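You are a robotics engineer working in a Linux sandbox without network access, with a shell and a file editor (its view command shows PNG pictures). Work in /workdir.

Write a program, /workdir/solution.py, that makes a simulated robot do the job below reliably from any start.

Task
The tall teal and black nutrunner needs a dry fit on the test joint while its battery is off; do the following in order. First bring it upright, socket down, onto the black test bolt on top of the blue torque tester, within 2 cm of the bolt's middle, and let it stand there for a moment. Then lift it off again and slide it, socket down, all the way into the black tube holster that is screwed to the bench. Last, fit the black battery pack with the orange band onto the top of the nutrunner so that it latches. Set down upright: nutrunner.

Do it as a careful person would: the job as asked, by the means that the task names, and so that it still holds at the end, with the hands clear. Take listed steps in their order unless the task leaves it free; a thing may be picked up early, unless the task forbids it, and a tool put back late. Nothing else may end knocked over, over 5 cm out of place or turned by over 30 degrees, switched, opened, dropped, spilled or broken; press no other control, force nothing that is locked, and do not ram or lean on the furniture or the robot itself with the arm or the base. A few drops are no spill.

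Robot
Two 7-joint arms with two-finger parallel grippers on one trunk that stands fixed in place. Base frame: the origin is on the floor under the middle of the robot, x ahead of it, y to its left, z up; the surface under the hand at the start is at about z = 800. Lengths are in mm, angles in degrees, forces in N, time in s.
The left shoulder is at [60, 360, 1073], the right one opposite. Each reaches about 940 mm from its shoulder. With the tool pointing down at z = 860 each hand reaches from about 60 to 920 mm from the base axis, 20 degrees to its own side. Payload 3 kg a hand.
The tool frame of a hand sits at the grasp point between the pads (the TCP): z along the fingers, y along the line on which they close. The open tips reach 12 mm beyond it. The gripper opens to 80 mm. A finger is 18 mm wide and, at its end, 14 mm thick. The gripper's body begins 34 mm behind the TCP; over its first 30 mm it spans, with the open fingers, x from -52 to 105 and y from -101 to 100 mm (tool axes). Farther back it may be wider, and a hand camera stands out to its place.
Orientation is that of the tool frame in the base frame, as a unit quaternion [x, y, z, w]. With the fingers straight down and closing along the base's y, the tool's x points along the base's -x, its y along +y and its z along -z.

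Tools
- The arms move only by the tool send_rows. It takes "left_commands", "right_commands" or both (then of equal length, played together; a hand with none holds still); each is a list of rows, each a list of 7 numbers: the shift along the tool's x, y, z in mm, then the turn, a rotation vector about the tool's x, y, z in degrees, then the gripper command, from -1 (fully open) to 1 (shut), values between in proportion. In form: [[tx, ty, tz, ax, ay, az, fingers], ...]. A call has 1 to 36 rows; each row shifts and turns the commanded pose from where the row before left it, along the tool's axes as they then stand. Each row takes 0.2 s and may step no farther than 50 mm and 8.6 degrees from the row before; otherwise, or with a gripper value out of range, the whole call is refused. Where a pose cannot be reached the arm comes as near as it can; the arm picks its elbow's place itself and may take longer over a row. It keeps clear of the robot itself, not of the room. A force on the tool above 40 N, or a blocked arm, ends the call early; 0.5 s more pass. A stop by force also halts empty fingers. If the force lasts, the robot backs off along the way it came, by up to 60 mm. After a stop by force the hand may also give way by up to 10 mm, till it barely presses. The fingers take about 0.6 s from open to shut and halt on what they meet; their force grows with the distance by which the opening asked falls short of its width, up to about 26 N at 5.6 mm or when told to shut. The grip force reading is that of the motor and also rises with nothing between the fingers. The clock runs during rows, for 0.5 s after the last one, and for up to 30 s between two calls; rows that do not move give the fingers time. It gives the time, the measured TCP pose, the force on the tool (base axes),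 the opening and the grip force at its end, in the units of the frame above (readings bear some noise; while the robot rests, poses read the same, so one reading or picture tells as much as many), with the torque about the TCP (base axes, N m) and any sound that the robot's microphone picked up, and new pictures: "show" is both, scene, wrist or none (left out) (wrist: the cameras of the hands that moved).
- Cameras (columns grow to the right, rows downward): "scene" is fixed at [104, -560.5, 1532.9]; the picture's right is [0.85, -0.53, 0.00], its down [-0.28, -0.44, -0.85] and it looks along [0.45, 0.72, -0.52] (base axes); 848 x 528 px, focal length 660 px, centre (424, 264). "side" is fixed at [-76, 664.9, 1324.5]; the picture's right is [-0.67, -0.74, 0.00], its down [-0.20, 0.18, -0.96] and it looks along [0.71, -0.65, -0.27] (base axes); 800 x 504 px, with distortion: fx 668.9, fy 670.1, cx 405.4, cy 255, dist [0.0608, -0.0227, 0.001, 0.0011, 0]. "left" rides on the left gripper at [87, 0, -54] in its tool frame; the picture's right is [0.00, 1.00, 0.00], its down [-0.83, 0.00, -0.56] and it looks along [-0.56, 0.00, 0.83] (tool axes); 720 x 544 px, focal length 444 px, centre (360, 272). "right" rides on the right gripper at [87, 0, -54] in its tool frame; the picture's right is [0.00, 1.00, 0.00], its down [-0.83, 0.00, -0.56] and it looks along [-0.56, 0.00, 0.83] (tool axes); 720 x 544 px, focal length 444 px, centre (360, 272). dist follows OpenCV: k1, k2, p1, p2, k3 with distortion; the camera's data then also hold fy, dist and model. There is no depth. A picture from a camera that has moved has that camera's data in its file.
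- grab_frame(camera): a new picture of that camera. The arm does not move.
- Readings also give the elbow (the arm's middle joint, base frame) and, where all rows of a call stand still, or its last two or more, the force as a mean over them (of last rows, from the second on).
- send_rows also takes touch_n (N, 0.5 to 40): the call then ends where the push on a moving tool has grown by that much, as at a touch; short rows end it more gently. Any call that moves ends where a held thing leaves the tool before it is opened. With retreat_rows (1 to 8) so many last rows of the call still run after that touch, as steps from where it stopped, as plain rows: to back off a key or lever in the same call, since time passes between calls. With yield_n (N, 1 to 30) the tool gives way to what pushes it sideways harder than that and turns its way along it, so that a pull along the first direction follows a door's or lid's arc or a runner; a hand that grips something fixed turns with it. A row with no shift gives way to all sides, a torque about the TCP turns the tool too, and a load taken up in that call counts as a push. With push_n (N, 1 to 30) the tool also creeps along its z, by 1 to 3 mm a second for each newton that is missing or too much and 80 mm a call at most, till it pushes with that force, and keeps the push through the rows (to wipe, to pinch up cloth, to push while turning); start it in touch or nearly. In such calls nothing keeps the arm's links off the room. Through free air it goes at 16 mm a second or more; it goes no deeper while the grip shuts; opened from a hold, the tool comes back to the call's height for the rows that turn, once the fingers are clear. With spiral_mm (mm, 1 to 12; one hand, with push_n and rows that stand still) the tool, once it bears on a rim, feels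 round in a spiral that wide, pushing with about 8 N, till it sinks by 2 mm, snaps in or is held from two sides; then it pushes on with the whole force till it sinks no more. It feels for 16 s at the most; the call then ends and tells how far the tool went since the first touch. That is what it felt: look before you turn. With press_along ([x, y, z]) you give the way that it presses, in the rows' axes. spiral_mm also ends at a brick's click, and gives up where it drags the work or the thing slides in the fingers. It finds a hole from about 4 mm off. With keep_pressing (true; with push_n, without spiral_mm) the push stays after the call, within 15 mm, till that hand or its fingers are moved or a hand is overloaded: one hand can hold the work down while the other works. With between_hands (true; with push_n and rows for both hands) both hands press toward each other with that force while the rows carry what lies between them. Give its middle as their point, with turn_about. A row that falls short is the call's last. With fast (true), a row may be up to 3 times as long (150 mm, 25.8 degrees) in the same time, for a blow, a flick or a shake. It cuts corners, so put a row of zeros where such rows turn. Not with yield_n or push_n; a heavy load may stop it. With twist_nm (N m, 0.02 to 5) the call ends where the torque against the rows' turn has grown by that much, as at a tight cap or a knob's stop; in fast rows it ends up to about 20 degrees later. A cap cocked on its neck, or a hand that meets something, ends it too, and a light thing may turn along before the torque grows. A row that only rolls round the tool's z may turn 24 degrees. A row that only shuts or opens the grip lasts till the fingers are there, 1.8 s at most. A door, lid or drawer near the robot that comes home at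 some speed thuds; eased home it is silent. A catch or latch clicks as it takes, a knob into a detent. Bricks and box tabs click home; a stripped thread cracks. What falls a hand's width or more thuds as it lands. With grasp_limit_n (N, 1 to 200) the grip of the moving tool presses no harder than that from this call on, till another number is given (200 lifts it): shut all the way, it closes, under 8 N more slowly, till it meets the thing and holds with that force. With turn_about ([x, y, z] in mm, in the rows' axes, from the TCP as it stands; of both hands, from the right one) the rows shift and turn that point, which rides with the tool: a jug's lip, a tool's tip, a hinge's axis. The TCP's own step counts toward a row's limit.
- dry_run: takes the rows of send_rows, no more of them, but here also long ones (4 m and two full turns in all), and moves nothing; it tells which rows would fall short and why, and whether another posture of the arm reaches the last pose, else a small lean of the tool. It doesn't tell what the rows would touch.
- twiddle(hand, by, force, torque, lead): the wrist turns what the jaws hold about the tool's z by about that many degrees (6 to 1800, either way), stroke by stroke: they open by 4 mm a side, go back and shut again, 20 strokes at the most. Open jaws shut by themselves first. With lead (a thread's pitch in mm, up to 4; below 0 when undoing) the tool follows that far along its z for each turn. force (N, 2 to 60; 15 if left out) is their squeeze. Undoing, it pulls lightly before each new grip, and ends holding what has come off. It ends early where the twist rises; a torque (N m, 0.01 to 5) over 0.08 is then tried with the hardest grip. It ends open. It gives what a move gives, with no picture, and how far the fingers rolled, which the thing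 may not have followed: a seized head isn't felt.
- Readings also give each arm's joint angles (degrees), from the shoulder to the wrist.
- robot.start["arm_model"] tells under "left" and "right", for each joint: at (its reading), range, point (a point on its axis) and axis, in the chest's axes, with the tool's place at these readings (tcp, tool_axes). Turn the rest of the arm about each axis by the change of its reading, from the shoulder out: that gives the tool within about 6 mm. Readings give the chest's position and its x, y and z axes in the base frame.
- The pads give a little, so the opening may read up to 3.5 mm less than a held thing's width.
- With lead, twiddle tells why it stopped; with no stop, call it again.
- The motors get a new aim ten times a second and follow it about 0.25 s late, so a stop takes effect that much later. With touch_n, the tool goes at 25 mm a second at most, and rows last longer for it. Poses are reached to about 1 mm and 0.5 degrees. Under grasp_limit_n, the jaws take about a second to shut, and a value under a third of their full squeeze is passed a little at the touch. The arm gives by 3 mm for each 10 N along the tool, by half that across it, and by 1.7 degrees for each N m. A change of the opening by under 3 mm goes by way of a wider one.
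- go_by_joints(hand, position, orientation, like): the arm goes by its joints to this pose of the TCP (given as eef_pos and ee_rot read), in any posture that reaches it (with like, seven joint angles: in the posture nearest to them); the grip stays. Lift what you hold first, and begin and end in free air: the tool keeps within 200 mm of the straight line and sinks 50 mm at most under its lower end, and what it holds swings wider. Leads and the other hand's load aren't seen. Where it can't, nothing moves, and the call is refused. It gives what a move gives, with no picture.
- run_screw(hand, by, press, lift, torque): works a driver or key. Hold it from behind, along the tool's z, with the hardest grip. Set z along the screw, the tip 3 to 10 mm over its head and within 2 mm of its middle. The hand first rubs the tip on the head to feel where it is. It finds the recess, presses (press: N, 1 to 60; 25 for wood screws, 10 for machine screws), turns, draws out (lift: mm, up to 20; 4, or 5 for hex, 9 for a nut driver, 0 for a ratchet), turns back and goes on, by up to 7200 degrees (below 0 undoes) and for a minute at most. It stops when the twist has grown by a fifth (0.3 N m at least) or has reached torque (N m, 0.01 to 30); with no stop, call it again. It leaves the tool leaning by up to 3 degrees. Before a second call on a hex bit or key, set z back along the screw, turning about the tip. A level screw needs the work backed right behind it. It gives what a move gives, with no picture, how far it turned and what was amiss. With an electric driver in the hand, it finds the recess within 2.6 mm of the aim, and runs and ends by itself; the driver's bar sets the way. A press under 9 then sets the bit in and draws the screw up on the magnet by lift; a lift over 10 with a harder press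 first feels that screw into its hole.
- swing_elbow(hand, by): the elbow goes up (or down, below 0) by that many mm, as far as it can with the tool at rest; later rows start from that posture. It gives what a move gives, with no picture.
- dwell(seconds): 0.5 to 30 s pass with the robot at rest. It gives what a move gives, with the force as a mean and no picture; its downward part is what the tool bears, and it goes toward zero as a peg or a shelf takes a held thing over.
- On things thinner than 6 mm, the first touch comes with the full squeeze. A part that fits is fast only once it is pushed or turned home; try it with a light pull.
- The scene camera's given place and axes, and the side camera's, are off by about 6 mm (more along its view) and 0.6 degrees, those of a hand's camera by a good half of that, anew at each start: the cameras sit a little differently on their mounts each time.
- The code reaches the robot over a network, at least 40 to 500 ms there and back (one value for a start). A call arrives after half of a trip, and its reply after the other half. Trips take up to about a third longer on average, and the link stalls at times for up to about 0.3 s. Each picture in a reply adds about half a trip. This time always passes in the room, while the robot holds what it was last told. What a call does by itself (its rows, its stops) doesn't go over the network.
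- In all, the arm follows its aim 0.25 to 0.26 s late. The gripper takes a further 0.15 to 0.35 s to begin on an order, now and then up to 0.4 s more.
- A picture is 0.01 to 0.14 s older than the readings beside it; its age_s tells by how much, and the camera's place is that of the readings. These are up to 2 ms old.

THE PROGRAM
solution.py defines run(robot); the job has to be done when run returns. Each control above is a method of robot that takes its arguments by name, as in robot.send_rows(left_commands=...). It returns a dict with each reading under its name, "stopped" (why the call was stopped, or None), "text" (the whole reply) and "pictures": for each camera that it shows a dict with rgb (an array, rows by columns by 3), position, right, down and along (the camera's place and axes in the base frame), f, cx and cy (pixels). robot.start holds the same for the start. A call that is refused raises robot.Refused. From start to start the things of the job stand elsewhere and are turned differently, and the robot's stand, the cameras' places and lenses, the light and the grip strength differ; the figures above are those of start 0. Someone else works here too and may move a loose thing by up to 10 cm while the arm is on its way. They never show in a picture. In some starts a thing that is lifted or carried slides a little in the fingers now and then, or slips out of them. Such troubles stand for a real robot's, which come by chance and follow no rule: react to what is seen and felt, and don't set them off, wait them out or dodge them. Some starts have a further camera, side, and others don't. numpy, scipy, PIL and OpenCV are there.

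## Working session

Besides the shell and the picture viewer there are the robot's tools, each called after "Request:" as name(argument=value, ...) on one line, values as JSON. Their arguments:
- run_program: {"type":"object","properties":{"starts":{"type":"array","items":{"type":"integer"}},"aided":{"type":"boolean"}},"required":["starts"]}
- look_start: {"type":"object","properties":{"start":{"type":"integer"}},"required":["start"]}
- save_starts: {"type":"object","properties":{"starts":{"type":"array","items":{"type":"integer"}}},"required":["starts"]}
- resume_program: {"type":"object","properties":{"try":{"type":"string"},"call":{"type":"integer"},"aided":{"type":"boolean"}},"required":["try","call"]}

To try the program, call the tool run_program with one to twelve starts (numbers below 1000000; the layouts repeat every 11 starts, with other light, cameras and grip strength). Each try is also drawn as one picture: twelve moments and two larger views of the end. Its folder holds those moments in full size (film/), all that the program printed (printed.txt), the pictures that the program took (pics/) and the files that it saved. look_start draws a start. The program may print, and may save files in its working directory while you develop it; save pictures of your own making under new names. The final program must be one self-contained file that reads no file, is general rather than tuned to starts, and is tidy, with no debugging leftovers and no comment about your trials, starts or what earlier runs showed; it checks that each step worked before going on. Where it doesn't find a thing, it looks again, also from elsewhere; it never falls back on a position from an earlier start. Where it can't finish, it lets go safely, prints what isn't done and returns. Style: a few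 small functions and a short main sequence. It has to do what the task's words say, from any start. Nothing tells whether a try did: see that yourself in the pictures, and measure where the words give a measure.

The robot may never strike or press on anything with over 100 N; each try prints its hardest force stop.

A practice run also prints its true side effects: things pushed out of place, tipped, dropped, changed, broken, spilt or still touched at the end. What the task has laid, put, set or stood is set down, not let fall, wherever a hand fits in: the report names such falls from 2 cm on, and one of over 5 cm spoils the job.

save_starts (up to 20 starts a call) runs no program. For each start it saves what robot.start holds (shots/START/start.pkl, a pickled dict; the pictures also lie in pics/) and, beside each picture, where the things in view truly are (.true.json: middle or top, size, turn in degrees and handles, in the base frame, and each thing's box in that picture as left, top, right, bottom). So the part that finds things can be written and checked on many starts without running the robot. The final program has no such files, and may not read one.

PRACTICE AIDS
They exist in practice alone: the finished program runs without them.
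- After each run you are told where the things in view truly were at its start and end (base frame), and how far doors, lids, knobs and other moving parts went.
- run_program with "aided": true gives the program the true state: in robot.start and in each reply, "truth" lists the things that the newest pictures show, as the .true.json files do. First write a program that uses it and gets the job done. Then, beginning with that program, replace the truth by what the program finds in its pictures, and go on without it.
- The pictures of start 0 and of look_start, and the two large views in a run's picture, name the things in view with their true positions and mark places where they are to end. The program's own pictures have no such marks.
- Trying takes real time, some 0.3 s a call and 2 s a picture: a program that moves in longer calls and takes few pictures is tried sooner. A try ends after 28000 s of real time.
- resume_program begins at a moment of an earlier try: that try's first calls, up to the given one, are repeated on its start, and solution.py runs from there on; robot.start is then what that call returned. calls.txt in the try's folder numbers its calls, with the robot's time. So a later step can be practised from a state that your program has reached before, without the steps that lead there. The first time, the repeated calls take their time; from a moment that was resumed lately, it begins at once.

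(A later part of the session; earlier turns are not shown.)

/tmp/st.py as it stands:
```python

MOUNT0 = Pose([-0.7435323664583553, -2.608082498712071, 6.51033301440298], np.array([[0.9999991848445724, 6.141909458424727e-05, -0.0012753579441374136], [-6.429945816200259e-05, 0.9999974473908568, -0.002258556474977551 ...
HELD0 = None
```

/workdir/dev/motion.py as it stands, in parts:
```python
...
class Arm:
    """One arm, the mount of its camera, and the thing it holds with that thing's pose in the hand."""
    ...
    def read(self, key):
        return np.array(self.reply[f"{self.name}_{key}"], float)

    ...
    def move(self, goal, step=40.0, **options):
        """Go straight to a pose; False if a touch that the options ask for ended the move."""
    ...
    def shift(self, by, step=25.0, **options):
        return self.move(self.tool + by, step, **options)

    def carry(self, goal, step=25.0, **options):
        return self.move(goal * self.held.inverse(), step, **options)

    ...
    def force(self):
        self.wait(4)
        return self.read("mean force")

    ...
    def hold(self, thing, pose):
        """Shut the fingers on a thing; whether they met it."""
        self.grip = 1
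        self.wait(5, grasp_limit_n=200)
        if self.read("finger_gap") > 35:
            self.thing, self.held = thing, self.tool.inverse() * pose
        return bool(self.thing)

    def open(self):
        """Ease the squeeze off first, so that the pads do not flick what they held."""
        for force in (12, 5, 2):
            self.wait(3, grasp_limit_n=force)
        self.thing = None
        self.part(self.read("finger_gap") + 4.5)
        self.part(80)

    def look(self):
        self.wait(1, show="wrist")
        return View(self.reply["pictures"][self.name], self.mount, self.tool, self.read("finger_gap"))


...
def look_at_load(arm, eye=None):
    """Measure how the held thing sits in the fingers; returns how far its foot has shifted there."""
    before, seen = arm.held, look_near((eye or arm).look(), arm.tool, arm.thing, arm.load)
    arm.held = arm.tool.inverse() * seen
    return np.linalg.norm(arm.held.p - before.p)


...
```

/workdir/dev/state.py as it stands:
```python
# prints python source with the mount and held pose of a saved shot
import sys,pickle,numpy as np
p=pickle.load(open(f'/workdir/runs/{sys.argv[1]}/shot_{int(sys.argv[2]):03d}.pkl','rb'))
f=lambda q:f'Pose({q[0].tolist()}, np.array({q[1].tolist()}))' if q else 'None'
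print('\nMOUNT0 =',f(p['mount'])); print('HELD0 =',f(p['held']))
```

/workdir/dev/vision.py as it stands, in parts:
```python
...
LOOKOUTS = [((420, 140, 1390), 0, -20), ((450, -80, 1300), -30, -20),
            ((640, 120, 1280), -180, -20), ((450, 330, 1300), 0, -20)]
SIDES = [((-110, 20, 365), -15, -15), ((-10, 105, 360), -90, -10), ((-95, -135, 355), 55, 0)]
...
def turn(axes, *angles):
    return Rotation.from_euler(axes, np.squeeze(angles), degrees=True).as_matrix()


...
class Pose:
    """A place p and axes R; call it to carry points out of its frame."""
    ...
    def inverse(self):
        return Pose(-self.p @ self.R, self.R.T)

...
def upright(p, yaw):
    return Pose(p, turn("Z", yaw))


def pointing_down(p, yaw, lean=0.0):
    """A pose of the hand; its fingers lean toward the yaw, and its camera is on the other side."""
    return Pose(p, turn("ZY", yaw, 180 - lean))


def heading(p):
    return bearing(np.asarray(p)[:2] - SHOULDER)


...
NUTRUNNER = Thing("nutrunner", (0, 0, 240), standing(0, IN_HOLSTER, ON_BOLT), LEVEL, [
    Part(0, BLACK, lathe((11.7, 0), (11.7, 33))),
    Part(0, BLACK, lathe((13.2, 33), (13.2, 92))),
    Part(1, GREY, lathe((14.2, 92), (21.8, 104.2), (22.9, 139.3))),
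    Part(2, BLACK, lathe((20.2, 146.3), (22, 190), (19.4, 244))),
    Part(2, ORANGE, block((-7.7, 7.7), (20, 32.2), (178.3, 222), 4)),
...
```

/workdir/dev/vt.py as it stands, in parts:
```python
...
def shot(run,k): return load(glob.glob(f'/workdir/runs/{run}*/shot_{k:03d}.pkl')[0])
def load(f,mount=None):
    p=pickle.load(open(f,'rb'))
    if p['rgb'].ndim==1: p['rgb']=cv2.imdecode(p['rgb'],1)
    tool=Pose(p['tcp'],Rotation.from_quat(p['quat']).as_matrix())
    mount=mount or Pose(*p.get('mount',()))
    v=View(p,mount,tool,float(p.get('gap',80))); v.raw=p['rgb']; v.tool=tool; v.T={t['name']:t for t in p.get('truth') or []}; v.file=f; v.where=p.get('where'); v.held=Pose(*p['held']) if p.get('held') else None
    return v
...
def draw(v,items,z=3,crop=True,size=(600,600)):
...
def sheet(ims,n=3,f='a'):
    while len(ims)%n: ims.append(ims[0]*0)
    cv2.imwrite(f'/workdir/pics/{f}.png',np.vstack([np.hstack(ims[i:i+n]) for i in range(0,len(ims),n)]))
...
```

```bash
cd /workdir; grep -h -m1 "out of reach" runs/031_start{6,3}/printed.txt | cut -c100-700; cat > /tmp/r.py <<'E'
exec(open('/workdir/dev/vt.py').read())
def over(pose):
    s=pose.inverse()((60,360,1073)); return np.hypot(np.hypot(*s[:2])-88, s[2]+207)-719
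for l in LOOKOUTS+[((450,-50,1300),-30,-20),((450,-30,1280),-30,-20),((447.6,-62.3,1304.7),-28,-18)]: print(l, round(over(pointing_down(*l))))
for sh in ((0,0),(50,0),(50,-50),(0,-50)):
    mid=np.array((710,147,800))+(*sh,0)
    print(sh,[round(over(pointing_down(mid+o,y,l))) for o,y,l in SIDES], round(over(pointing_down((700+sh[0],75+sh[1],1170),-25,6))))
for p in ((783,50),(850,0),(900,100),(800,-150),(600,-200),(950,200)):
    print(p,[round(over(pointing_down((*p,z),heading(p),l))) for l in (0,20) for z in (830,910,990,1100)])
print(over(pointing_down((536.1,16.3,1169.7),-49,40)))
E
python /tmp/r.py
```

```text
.1 0.2] M [-0.03, 0.01, -0.02] gap 79.5 0.2  ['left hand out of reach, approached as far as the arm can: row 12 (row 12: the arm is stretched; short by 19.0 mm and 4.0 degrees)']
 -8.8] M [-0.09, -0.08, 0.0] gap 39.7 29.4  ['left hand out of reach, approached as far as the arm can: row 21 (row 21: the arm is stretched; short by 4.0 mm and 6.0 degrees)']
((420, 140, 1390), 0, -20) -50
((450, -80, 1300), -30, -20) 9
((640, 120, 1280), -180, -20) -111
((450, 330, 1300), 0, -20) -129
((450, -50, 1300), -30, -20) -7
((450, -30, 1280), -30, -20) -31
((447.6, -62.3, 1304.7), -28, -18) -6
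(0, 0) [-92, -80, -83] -59
(50, 0) [-51, -36, -44] -17
(50, -50) [-36, -25, -20] 1
(0, -50) [-77, -68, -58] -39
(783, 50) [-19, -19, -9, 18, -81, -86, -81, -58]
(850, 0) [62, 62, 71, 95, 0, -4, 0, 21]
(900, 100) [73, 74, 82, 106, 11, 7, 11, 32]
(800, -150) [93, 93, 101, 125, 30, 26, 31, 50]
(600, -200) [-28, -28, -18, 10, -90, -95, -89, -66]
(950, 200) [98, 98, 107, 130, 36, 32, 36, 56]
-280.6596526930102
```

View /workdir/runs/031_start1/film.png

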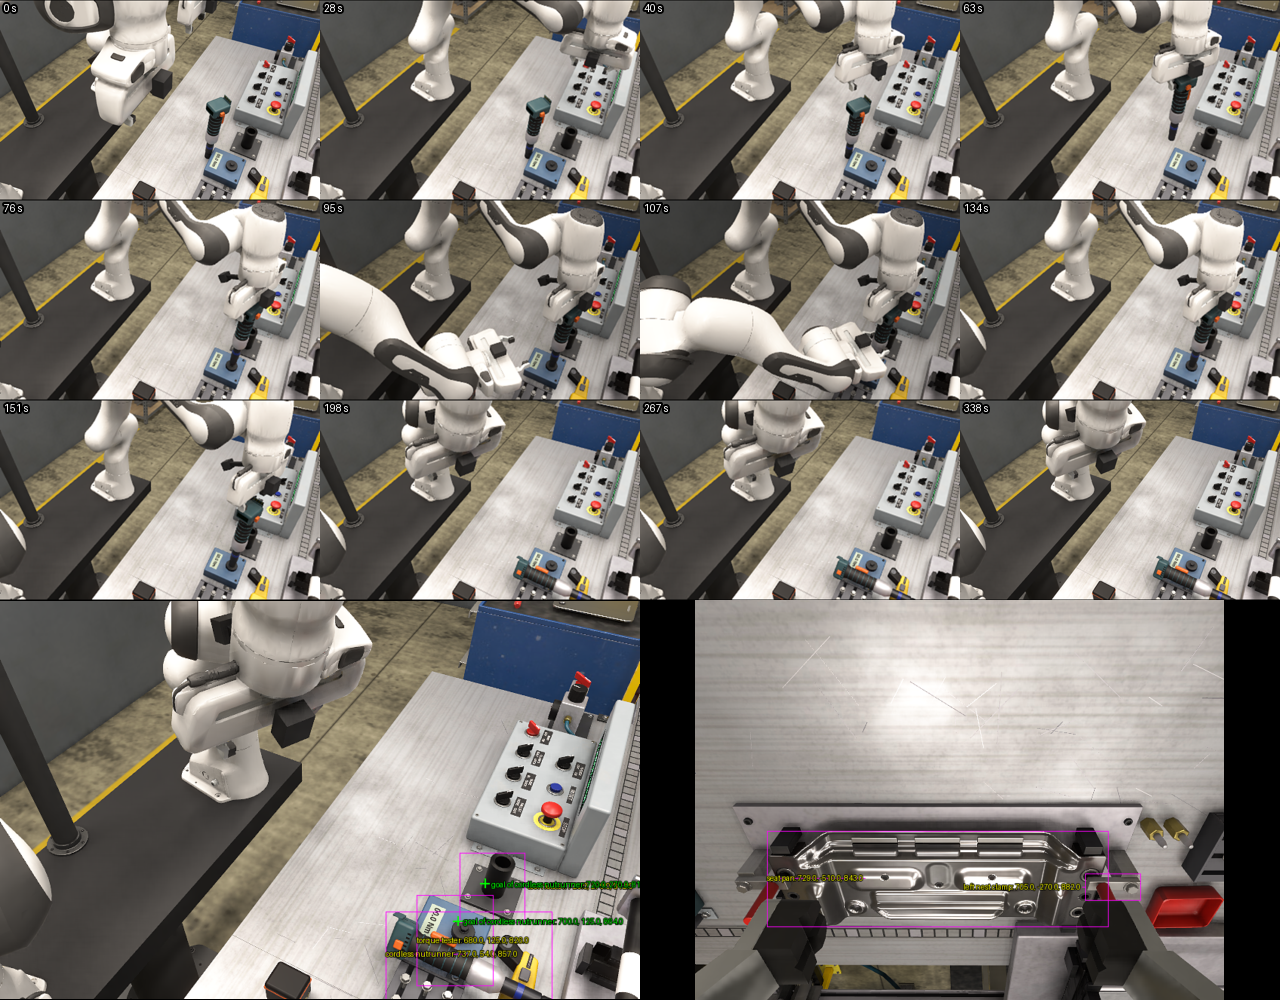

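```bash
cd /workdir; cat > /tmp/r.py <<'E'
exec(open('/workdir/dev/vt.py').read())
seen=set()
for f in sorted(glob.glob('runs/0[23]*/shot*.pkl')):
    p=pickle.load(open(f,'rb')); T={t['name']:t for t in p.get('truth') or []}
    t=T.get('cordless nutrunner')
    if t and t['tilt']>30:
        key=tuple(np.round(np.array(t['centre'])/8))
        if key in seen: continue
        seen.add(key); print(f,p.get('where'),t['centre'],t['yaw'],t['tilt'],[ (n,T[n]['centre']) for n in ('direction switch','nutrunner trigger') if n in T])
        last=t
print(last)
E
python /tmp/r.py
```

```text
runs/020_start0/shot_008.pkl see [510.0, 134.0, 842.0] -114.0 95 [('nutrunner trigger', [454.0, 159.0, 864.0])]
runs/023_start6/shot_008.pkl survey [523.0, 36.0, 824.0] 155.0 86 []
runs/027_start3/shot_008.pkl survey [482.0, -26.0, 825.0] -123.0 86 []
runs/027_start6/shot_008.pkl survey [471.0, -21.0, 824.0] 158.0 86 []
runs/030_start6/shot_006.pkl  [471.0, -20.0, 863.0] 158.0 92 [('direction switch', [489.0, 103.0, 854.0]), ('nutrunner trigger', [493.0, 36.0, 888.0])]
runs/030_start6/shot_009.pkl  [613.0, 171.0, 826.0] 125.0 84 [('direction switch', [695.0, 265.0, 827.0]), ('nutrunner trigger', [656.0, 208.0, 859.0])]
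runs/031_start1/shot_014.pkl achieve/holster/take/find/lookouts [737.0, 54.0, 857.0] -89.0 89 []
runs/031_start3/shot_006.pkl achieve/dry_fit/take/find/lookouts [486.0, -55.0, 823.0] -155.0 89 []
runs/031_start3/shot_010.pkl achieve/dry_fit/take/find/lookouts [496.0, 127.0, 823.0] -32.0 89 []
runs/031_start3/shot_014.pkl achieve/dry_fit/take/find/lookouts [391.0, 15.0, 823.0] 95.0 89 []
runs/031_start6/shot_014.pkl achieve/holster/take/find/lookouts [783.0, 50.0, 853.0] -13.0 97 []
{'name': 'cordless nutrunner', 'centre': [783.0, 50.0, 853.0], 'size': [50.0, 62.0, 280.0], 'yaw': -13.0, 'tilt': 97, 'foot_top_z': [805.0, 901.0]}
```

View /workdir/runs/031_start3/film.png

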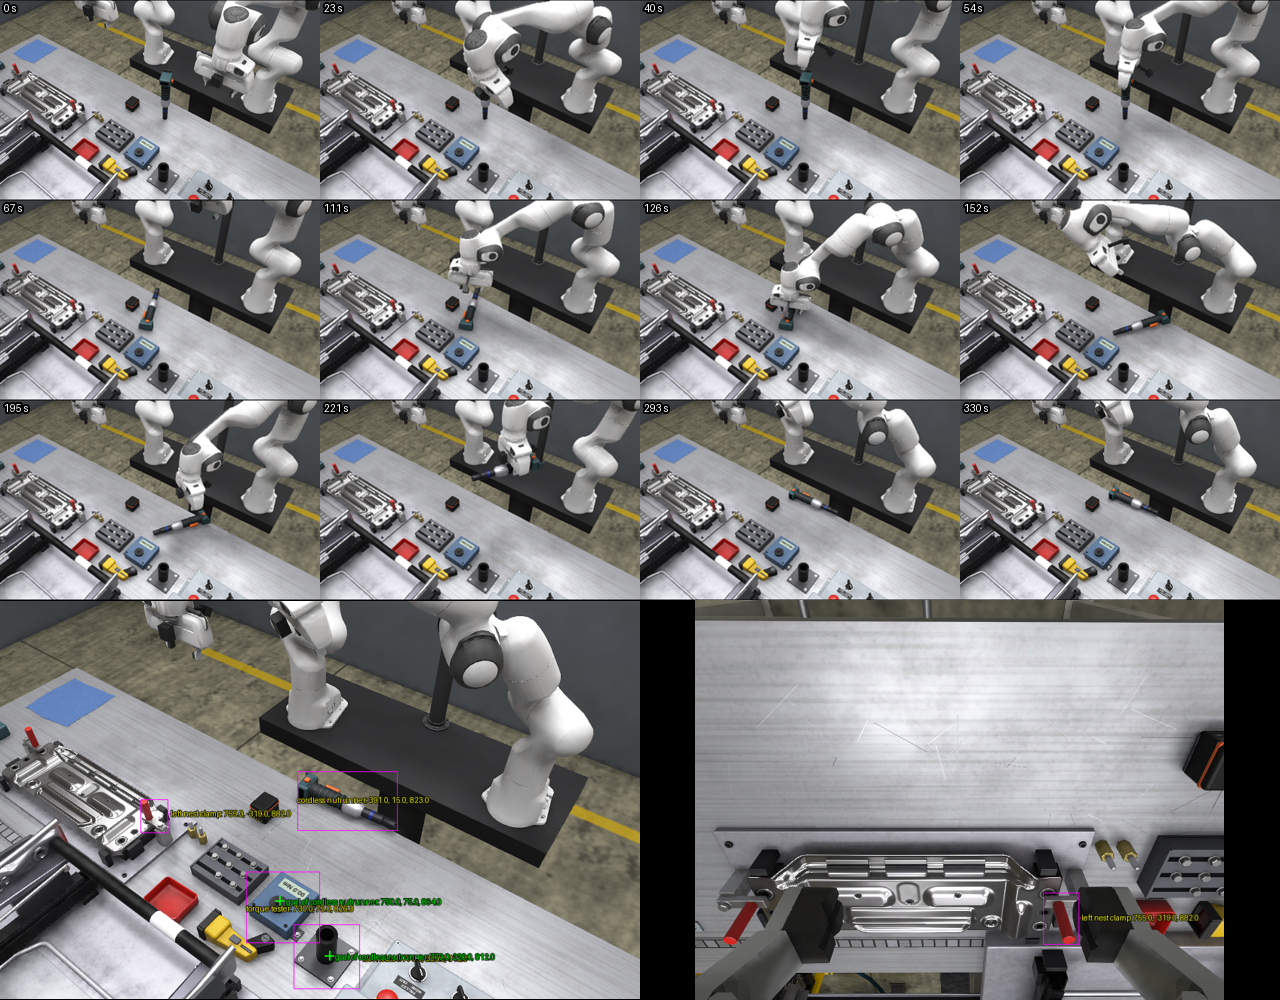

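```bash
cd /workdir; cat > /tmp/r.py <<'E'
exec(open('/workdir/dev/vt.py').read())
ims=[]
for r,k in (('031_start3',7),('031_start3',8),('031_start3',11),('030_start6',1),('031_start6',14),('031_start1',14)):
    v=load(f'runs/{r}/shot_{k:03d}.pkl'); ims.append(draw(v,[],crop=False,size=(640,484)))
sheet(ims)
E
python /tmp/r.py
```

```text
(no output)
```

View /workdir/pics/a.png

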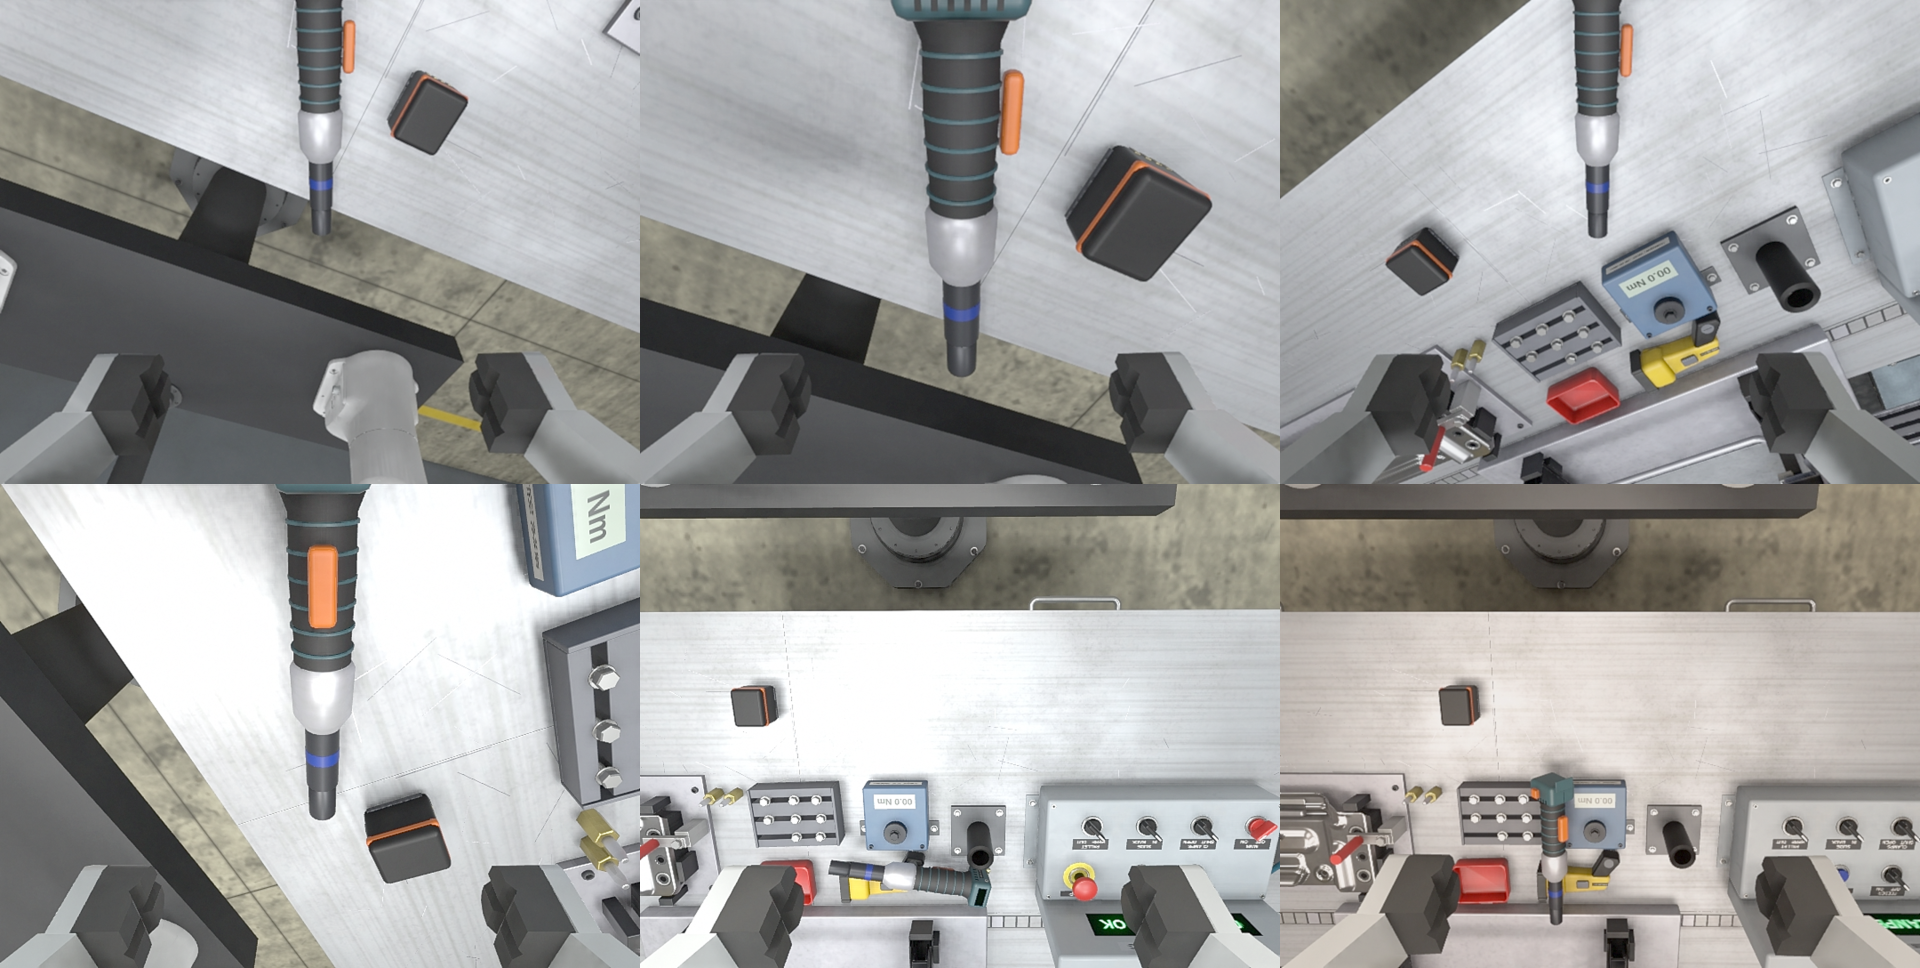

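```bash
cd /workdir; grep -n "LOOK 7\|LOOK 6" runs/031_start3/printed.txt | cut -c1-100; sed -n 19,28p runs/031_start3/calls.txt; python dev/state.py 031_start3 7 > /tmp/st.py; cat > dev/x6.py <<'E'

def run(robot):
    a = Arm(robot, "left"); a.mount = MOUNT0
    pose = Pose((360.4, -113.9, 821), turn("ZY", 25, 88.7))
    g = pose * pointing_down((0, 1, 261), 0, 70)
    a.move(g + 200 * Z); a.look()
    a.move(g + 100 * Z); a.look()
    a.move(g, 6, touch_n=3); a.look()
    a.hold(NUTRUNNER, pose)
    for k in range(6):
        a.shift(50 * Z, 8); a.force(); a.look()
    a.held = pointing_down((0, 1, 263), 0, 0).inverse()
    look_at_load(a)
    a.carry(upright(a.load.p, a.load.yaw)); look_at_load(a)
E
cat dev/vision.py dev/motion.py /tmp/st.py dev/x6.py dev/tail.py > solution.py
```

```text
30:   LOOK 6 t 67.7 achieve/dry_fit/take/find/lookouts | cor [486.0, -55.0, 823.0] -155.0 89
33:   LOOK 7 t 97.2 achieve/dry_fit/take/pick_up/reach_for | cor [486.0, -55.0, 823.0] -155.0 89 | b
19 60.6 s send_rows
20 62.9 s send_rows
21 66.9 s send_rows
22 67.7 s send_rows
23 96.4 s send_rows
24 97.2 s send_rows
25 99.7 s send_rows
26 105.1 s send_rows
27 110.3 s send_rows
28 111.1 s send_rows
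```

Request:
resume_program(try="031_start3", call=22, aided=true)

```text
start 3: the program ran to its end; ended at 123 s after 28 calls; force stops 0; side effects: nutrunner is still touched; picture: runs/033_start3/film.png
truly, at the start (base frame, mm): cordless nutrunner middle [489.0, 30.0, 940.0], turned 113.0 degrees; torque tester middle [730.0, 75.0, 826.0], turned -90.0 degrees; tool holster top [770.0, 220.0, 812.0], turned -90.0 degrees; direction switch middle [483.0, 59.0, 1062.0], slid to 0.0 (shut 0.0, open 12.0); nutrunner trigger middle [464.0, 19.0, 1000.0], slid to -0.0 (shut 0.0, open 6.0); pallet switch middle [725.0, 405.0, 882.0], turned to 0.0 degrees (shut 0.0, open 90.0); slide switch middle [725.0, 495.0, 882.0], turned to 0.0 degrees (shut 0.0, open 90.0); emergency stop button middle [820.0, 390.0, 898.0], slid to 0.0 (shut 0.0, open 8.0)
truly, at the end (base frame, mm): cordless nutrunner middle [461.0, -64.0, 1051.0], turned -155.0 degrees; torque tester middle [730.0, 75.0, 826.0], turned -90.0 degrees; tool holster top [770.0, 220.0, 812.0], turned -90.0 degrees; direction switch middle [433.0, -73.0, 1173.0], slid to 1.9 (shut 0.0, open 12.0); nutrunner trigger middle [473.0, -89.0, 1111.0], slid to -0.0 (shut 0.0, open 6.0); battery pack middle [530.0, -150.0, 826.0], turned -90.0 degrees; flange bolt middle [695.0, -45.0, 826.0], turned -90.0 degrees; flange bolt middle [695.0, -90.0, 826.0], turned -67.0 degrees; flange bolt middle [695.0, -135.0, 826.0], turned -44.0 degrees; left nest clamp middle [755.0, -319.0, 882.0], turned to 0.0 degrees (shut 0.0, open 100.0); flange bolt middle [730.0, -45.0, 826.0], turned -21.0 degrees; flange bolt middle [730.0, -90.0, 826.0], turned 2.0 degrees; flange bolt middle [730.0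, -135.0, 826.0], turned 25.0 degrees
truly, parts that move: direction switch slides from 0 (shut) to 12 (open) mm: 0 at the start, 0 to 2 on the way, 1.9 at the end; nutrunner trigger slides from 0 (shut) to 6 (open) mm: -0 at the start, -0 to -0 on the way, -0 at the end; pallet switch turns from 0 (shut) to 90 (open) degrees: 0 at the start, 0 to 0 on the way, 0 at the end; slide switch turns from 0 (shut) to 90 (open) degrees: 0 at the start, 0 to 0 on the way, 0 at the end; emergency stop button slides from 0 (shut) to 8 (open) mm: 0 at the start, 0 to 0 on the way, 0 at the end; left nest clamp turns from 0 (shut) to 100 (open) degrees: 0 at the start, 0 to 0 on the way, 0 at the end; test bolt turns from 0 (shut) to 790 (open) degrees: 0 at the start, 0 to 0 on the way, 0 at the end; scanner trigger slides from 0 (shut) to 4 (open) mm: -0 at the start, -0 to -0 on the way, -0 at the end
                                                                                                                                                                                                                                                                                                                                                                                                                                                                                                                                                                                                                                                                                                                                                                                                                                                                                                                                                                                                                                                                                                                                                                                                                                                                                                                                                                                                                                                                                                                                                    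                                                                                                                                                                                                                                                                                                                                                                                                                                                                                                                                                                                                                                                                                                                                                                                                                                                                                                                                                                                                                                       RETURNED
```

```bash
cd /workdir; grep -v "shift/move" runs/033*/printed.txt | cut -c1-200; cat > dev/shots.py <<'E'
exec(open('/workdir/dev/vt.py').read())
r=sys.argv[1]; ims=[draw(shot(r,int(k)),[],crop=False,size=(480,363)) for k in sys.argv[2:]]
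sheet(ims,min(3,len(ims)))
E
python dev/shots.py 033 0 1 2 5 8 10
```

```text
t 71.7 move [ 595.1   -3.1 1027.5] yaw 25 el 1323 F [0.1 0.2 0.1] M [-0.03, 0.04, -0.01] gap 79.5 0.1  
   LOOK 0 t 72.5  | cor [486.0, -55.0, 823.0] -155.0 89 | bat [530.0, -150.0, 826.0] -90.0 0
t 75.0 move [598.6  -2.7 926.3] yaw 25 el 1291 F [-0.2 -0.2 -0.3] M [-0.05, 0.03, 0.02] gap 79.5 0.0  
   LOOK 1 t 75.8  | cor [486.0, -55.0, 823.0] -155.0 89 | bat [530.0, -150.0, 826.0] -90.0 0
t 81.5 move [594.7  -2.4 828. ] yaw 25 el 1257 F [-0.1 -0.2 -0.1] M [0.0, -0.01, -0.01] gap 79.5 0.0  
   LOOK 2 t 82.2  | cor [486.0, -55.0, 823.0] -155.0 89 | bat [530.0, -150.0, 826.0] -90.0 0
t 84.3 hold/wait [594.9  -2.6 828. ] yaw 25 el 1257 F [ 0.2 -0.2  0.1] M [0.08, 0.04, -0.04] gap 62.0 30.4  
t 88.6 force/wait [595.8  -2.2 877.7] yaw 25 el 1280 F [-1.   0.2 -6.9] M [0.12, -0.15, -0.21] gap 62.1 29.9  
   LOOK 3 t 89.4  | cor [490.0, -52.0, 844.0] -154.0 76 | bat [530.0, -150.0, 826.0] -90.0 0
t 93.8 force/wait [596.9  -3.  928.2] yaw 25 el 1296 F [ 0.4  0.1 -7. ] M [0.17, -0.3, 0.01] gap 62.1 29.5  
   LOOK 4 t 94.6  | cor [499.0, -49.0, 872.0] -155.0 64 | bat [530.0, -150.0, 826.0] -90.0 0
t 99.0 force/wait [595.5  -1.7 977.8] yaw 25 el 1309 F [ 0.4  0.3 -7.1] M [0.12, -0.28, -0.02] gap 62.1 29.9  
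   LOOK 5 t 99.8  | cor [512.0, -41.0, 897.0] -155.0 51 | bat [530.0, -150.0, 826.0] -90.0 0
t 104.3 force/wait [ 594.4   -1.4 1027.5] yaw 25 el 1322 F [ 0.1  0.2 -8.4] M [0.16, -0.33, 0.01] gap 62.1 29.9  
   LOOK 6 t 105.0  | cor [533.0, -30.0, 924.0] -155.0 36 | bat [530.0, -150.0, 826.0] -90.0 0
t 109.5 force/wait [ 594.3   -3.  1076.8] yaw 25 el 1327 F [ 0.2  0.1 -8.3] M [0.18, -0.34, 0.0] gap 62.1 29.5  
   LOOK 7 t 110.2  | cor [533.0, -32.0, 973.0] -155.0 36 | bat [530.0, -150.0, 826.0] -90.0 0
t 114.7 force/wait [ 595.4   -1.  1127.1] yaw 25 el 1328 F [ 0.1  0.2 -8.7] M [0.14, -0.32, 0.02] gap 62.1 29.6  
   LOOK 8 t 115.5  | cor [534.0, -30.0, 1023.0] -155.0 36 | bat [530.0, -150.0, 826.0] -90.0 0
   LOOK 9 t 116.3 look_at_load | cor [534.0, -30.0, 1023.0] -155.0 36 | bat [530.0, -150.0, 826.0] -90.0 0
      near 0.70 56 [460.5 -64.2 911. ] yaw 24.8 tilt 35.7 [ 72.5   0.6 252.3]
t 121.7 carry/move [ 455.6  -67.1 1174.3] yaw 25 el 1389 F [-0.3 -0.1 -8.6] M [-0.02, 0.07, 0.02] gap 62.1 29.6  
   LOOK 10 t 122.5 look_at_load | cor [461.0, -64.0, 1051.0] -155.0 0 | bat [530.0, -150.0, 826.0] -90.0 0
      near 0.75 56 [461.1 -63.9 911.7] yaw 25.0 tilt 0.2 [ 70.5  -0.5 253.1]
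                                                                                                                                                                                                        
```

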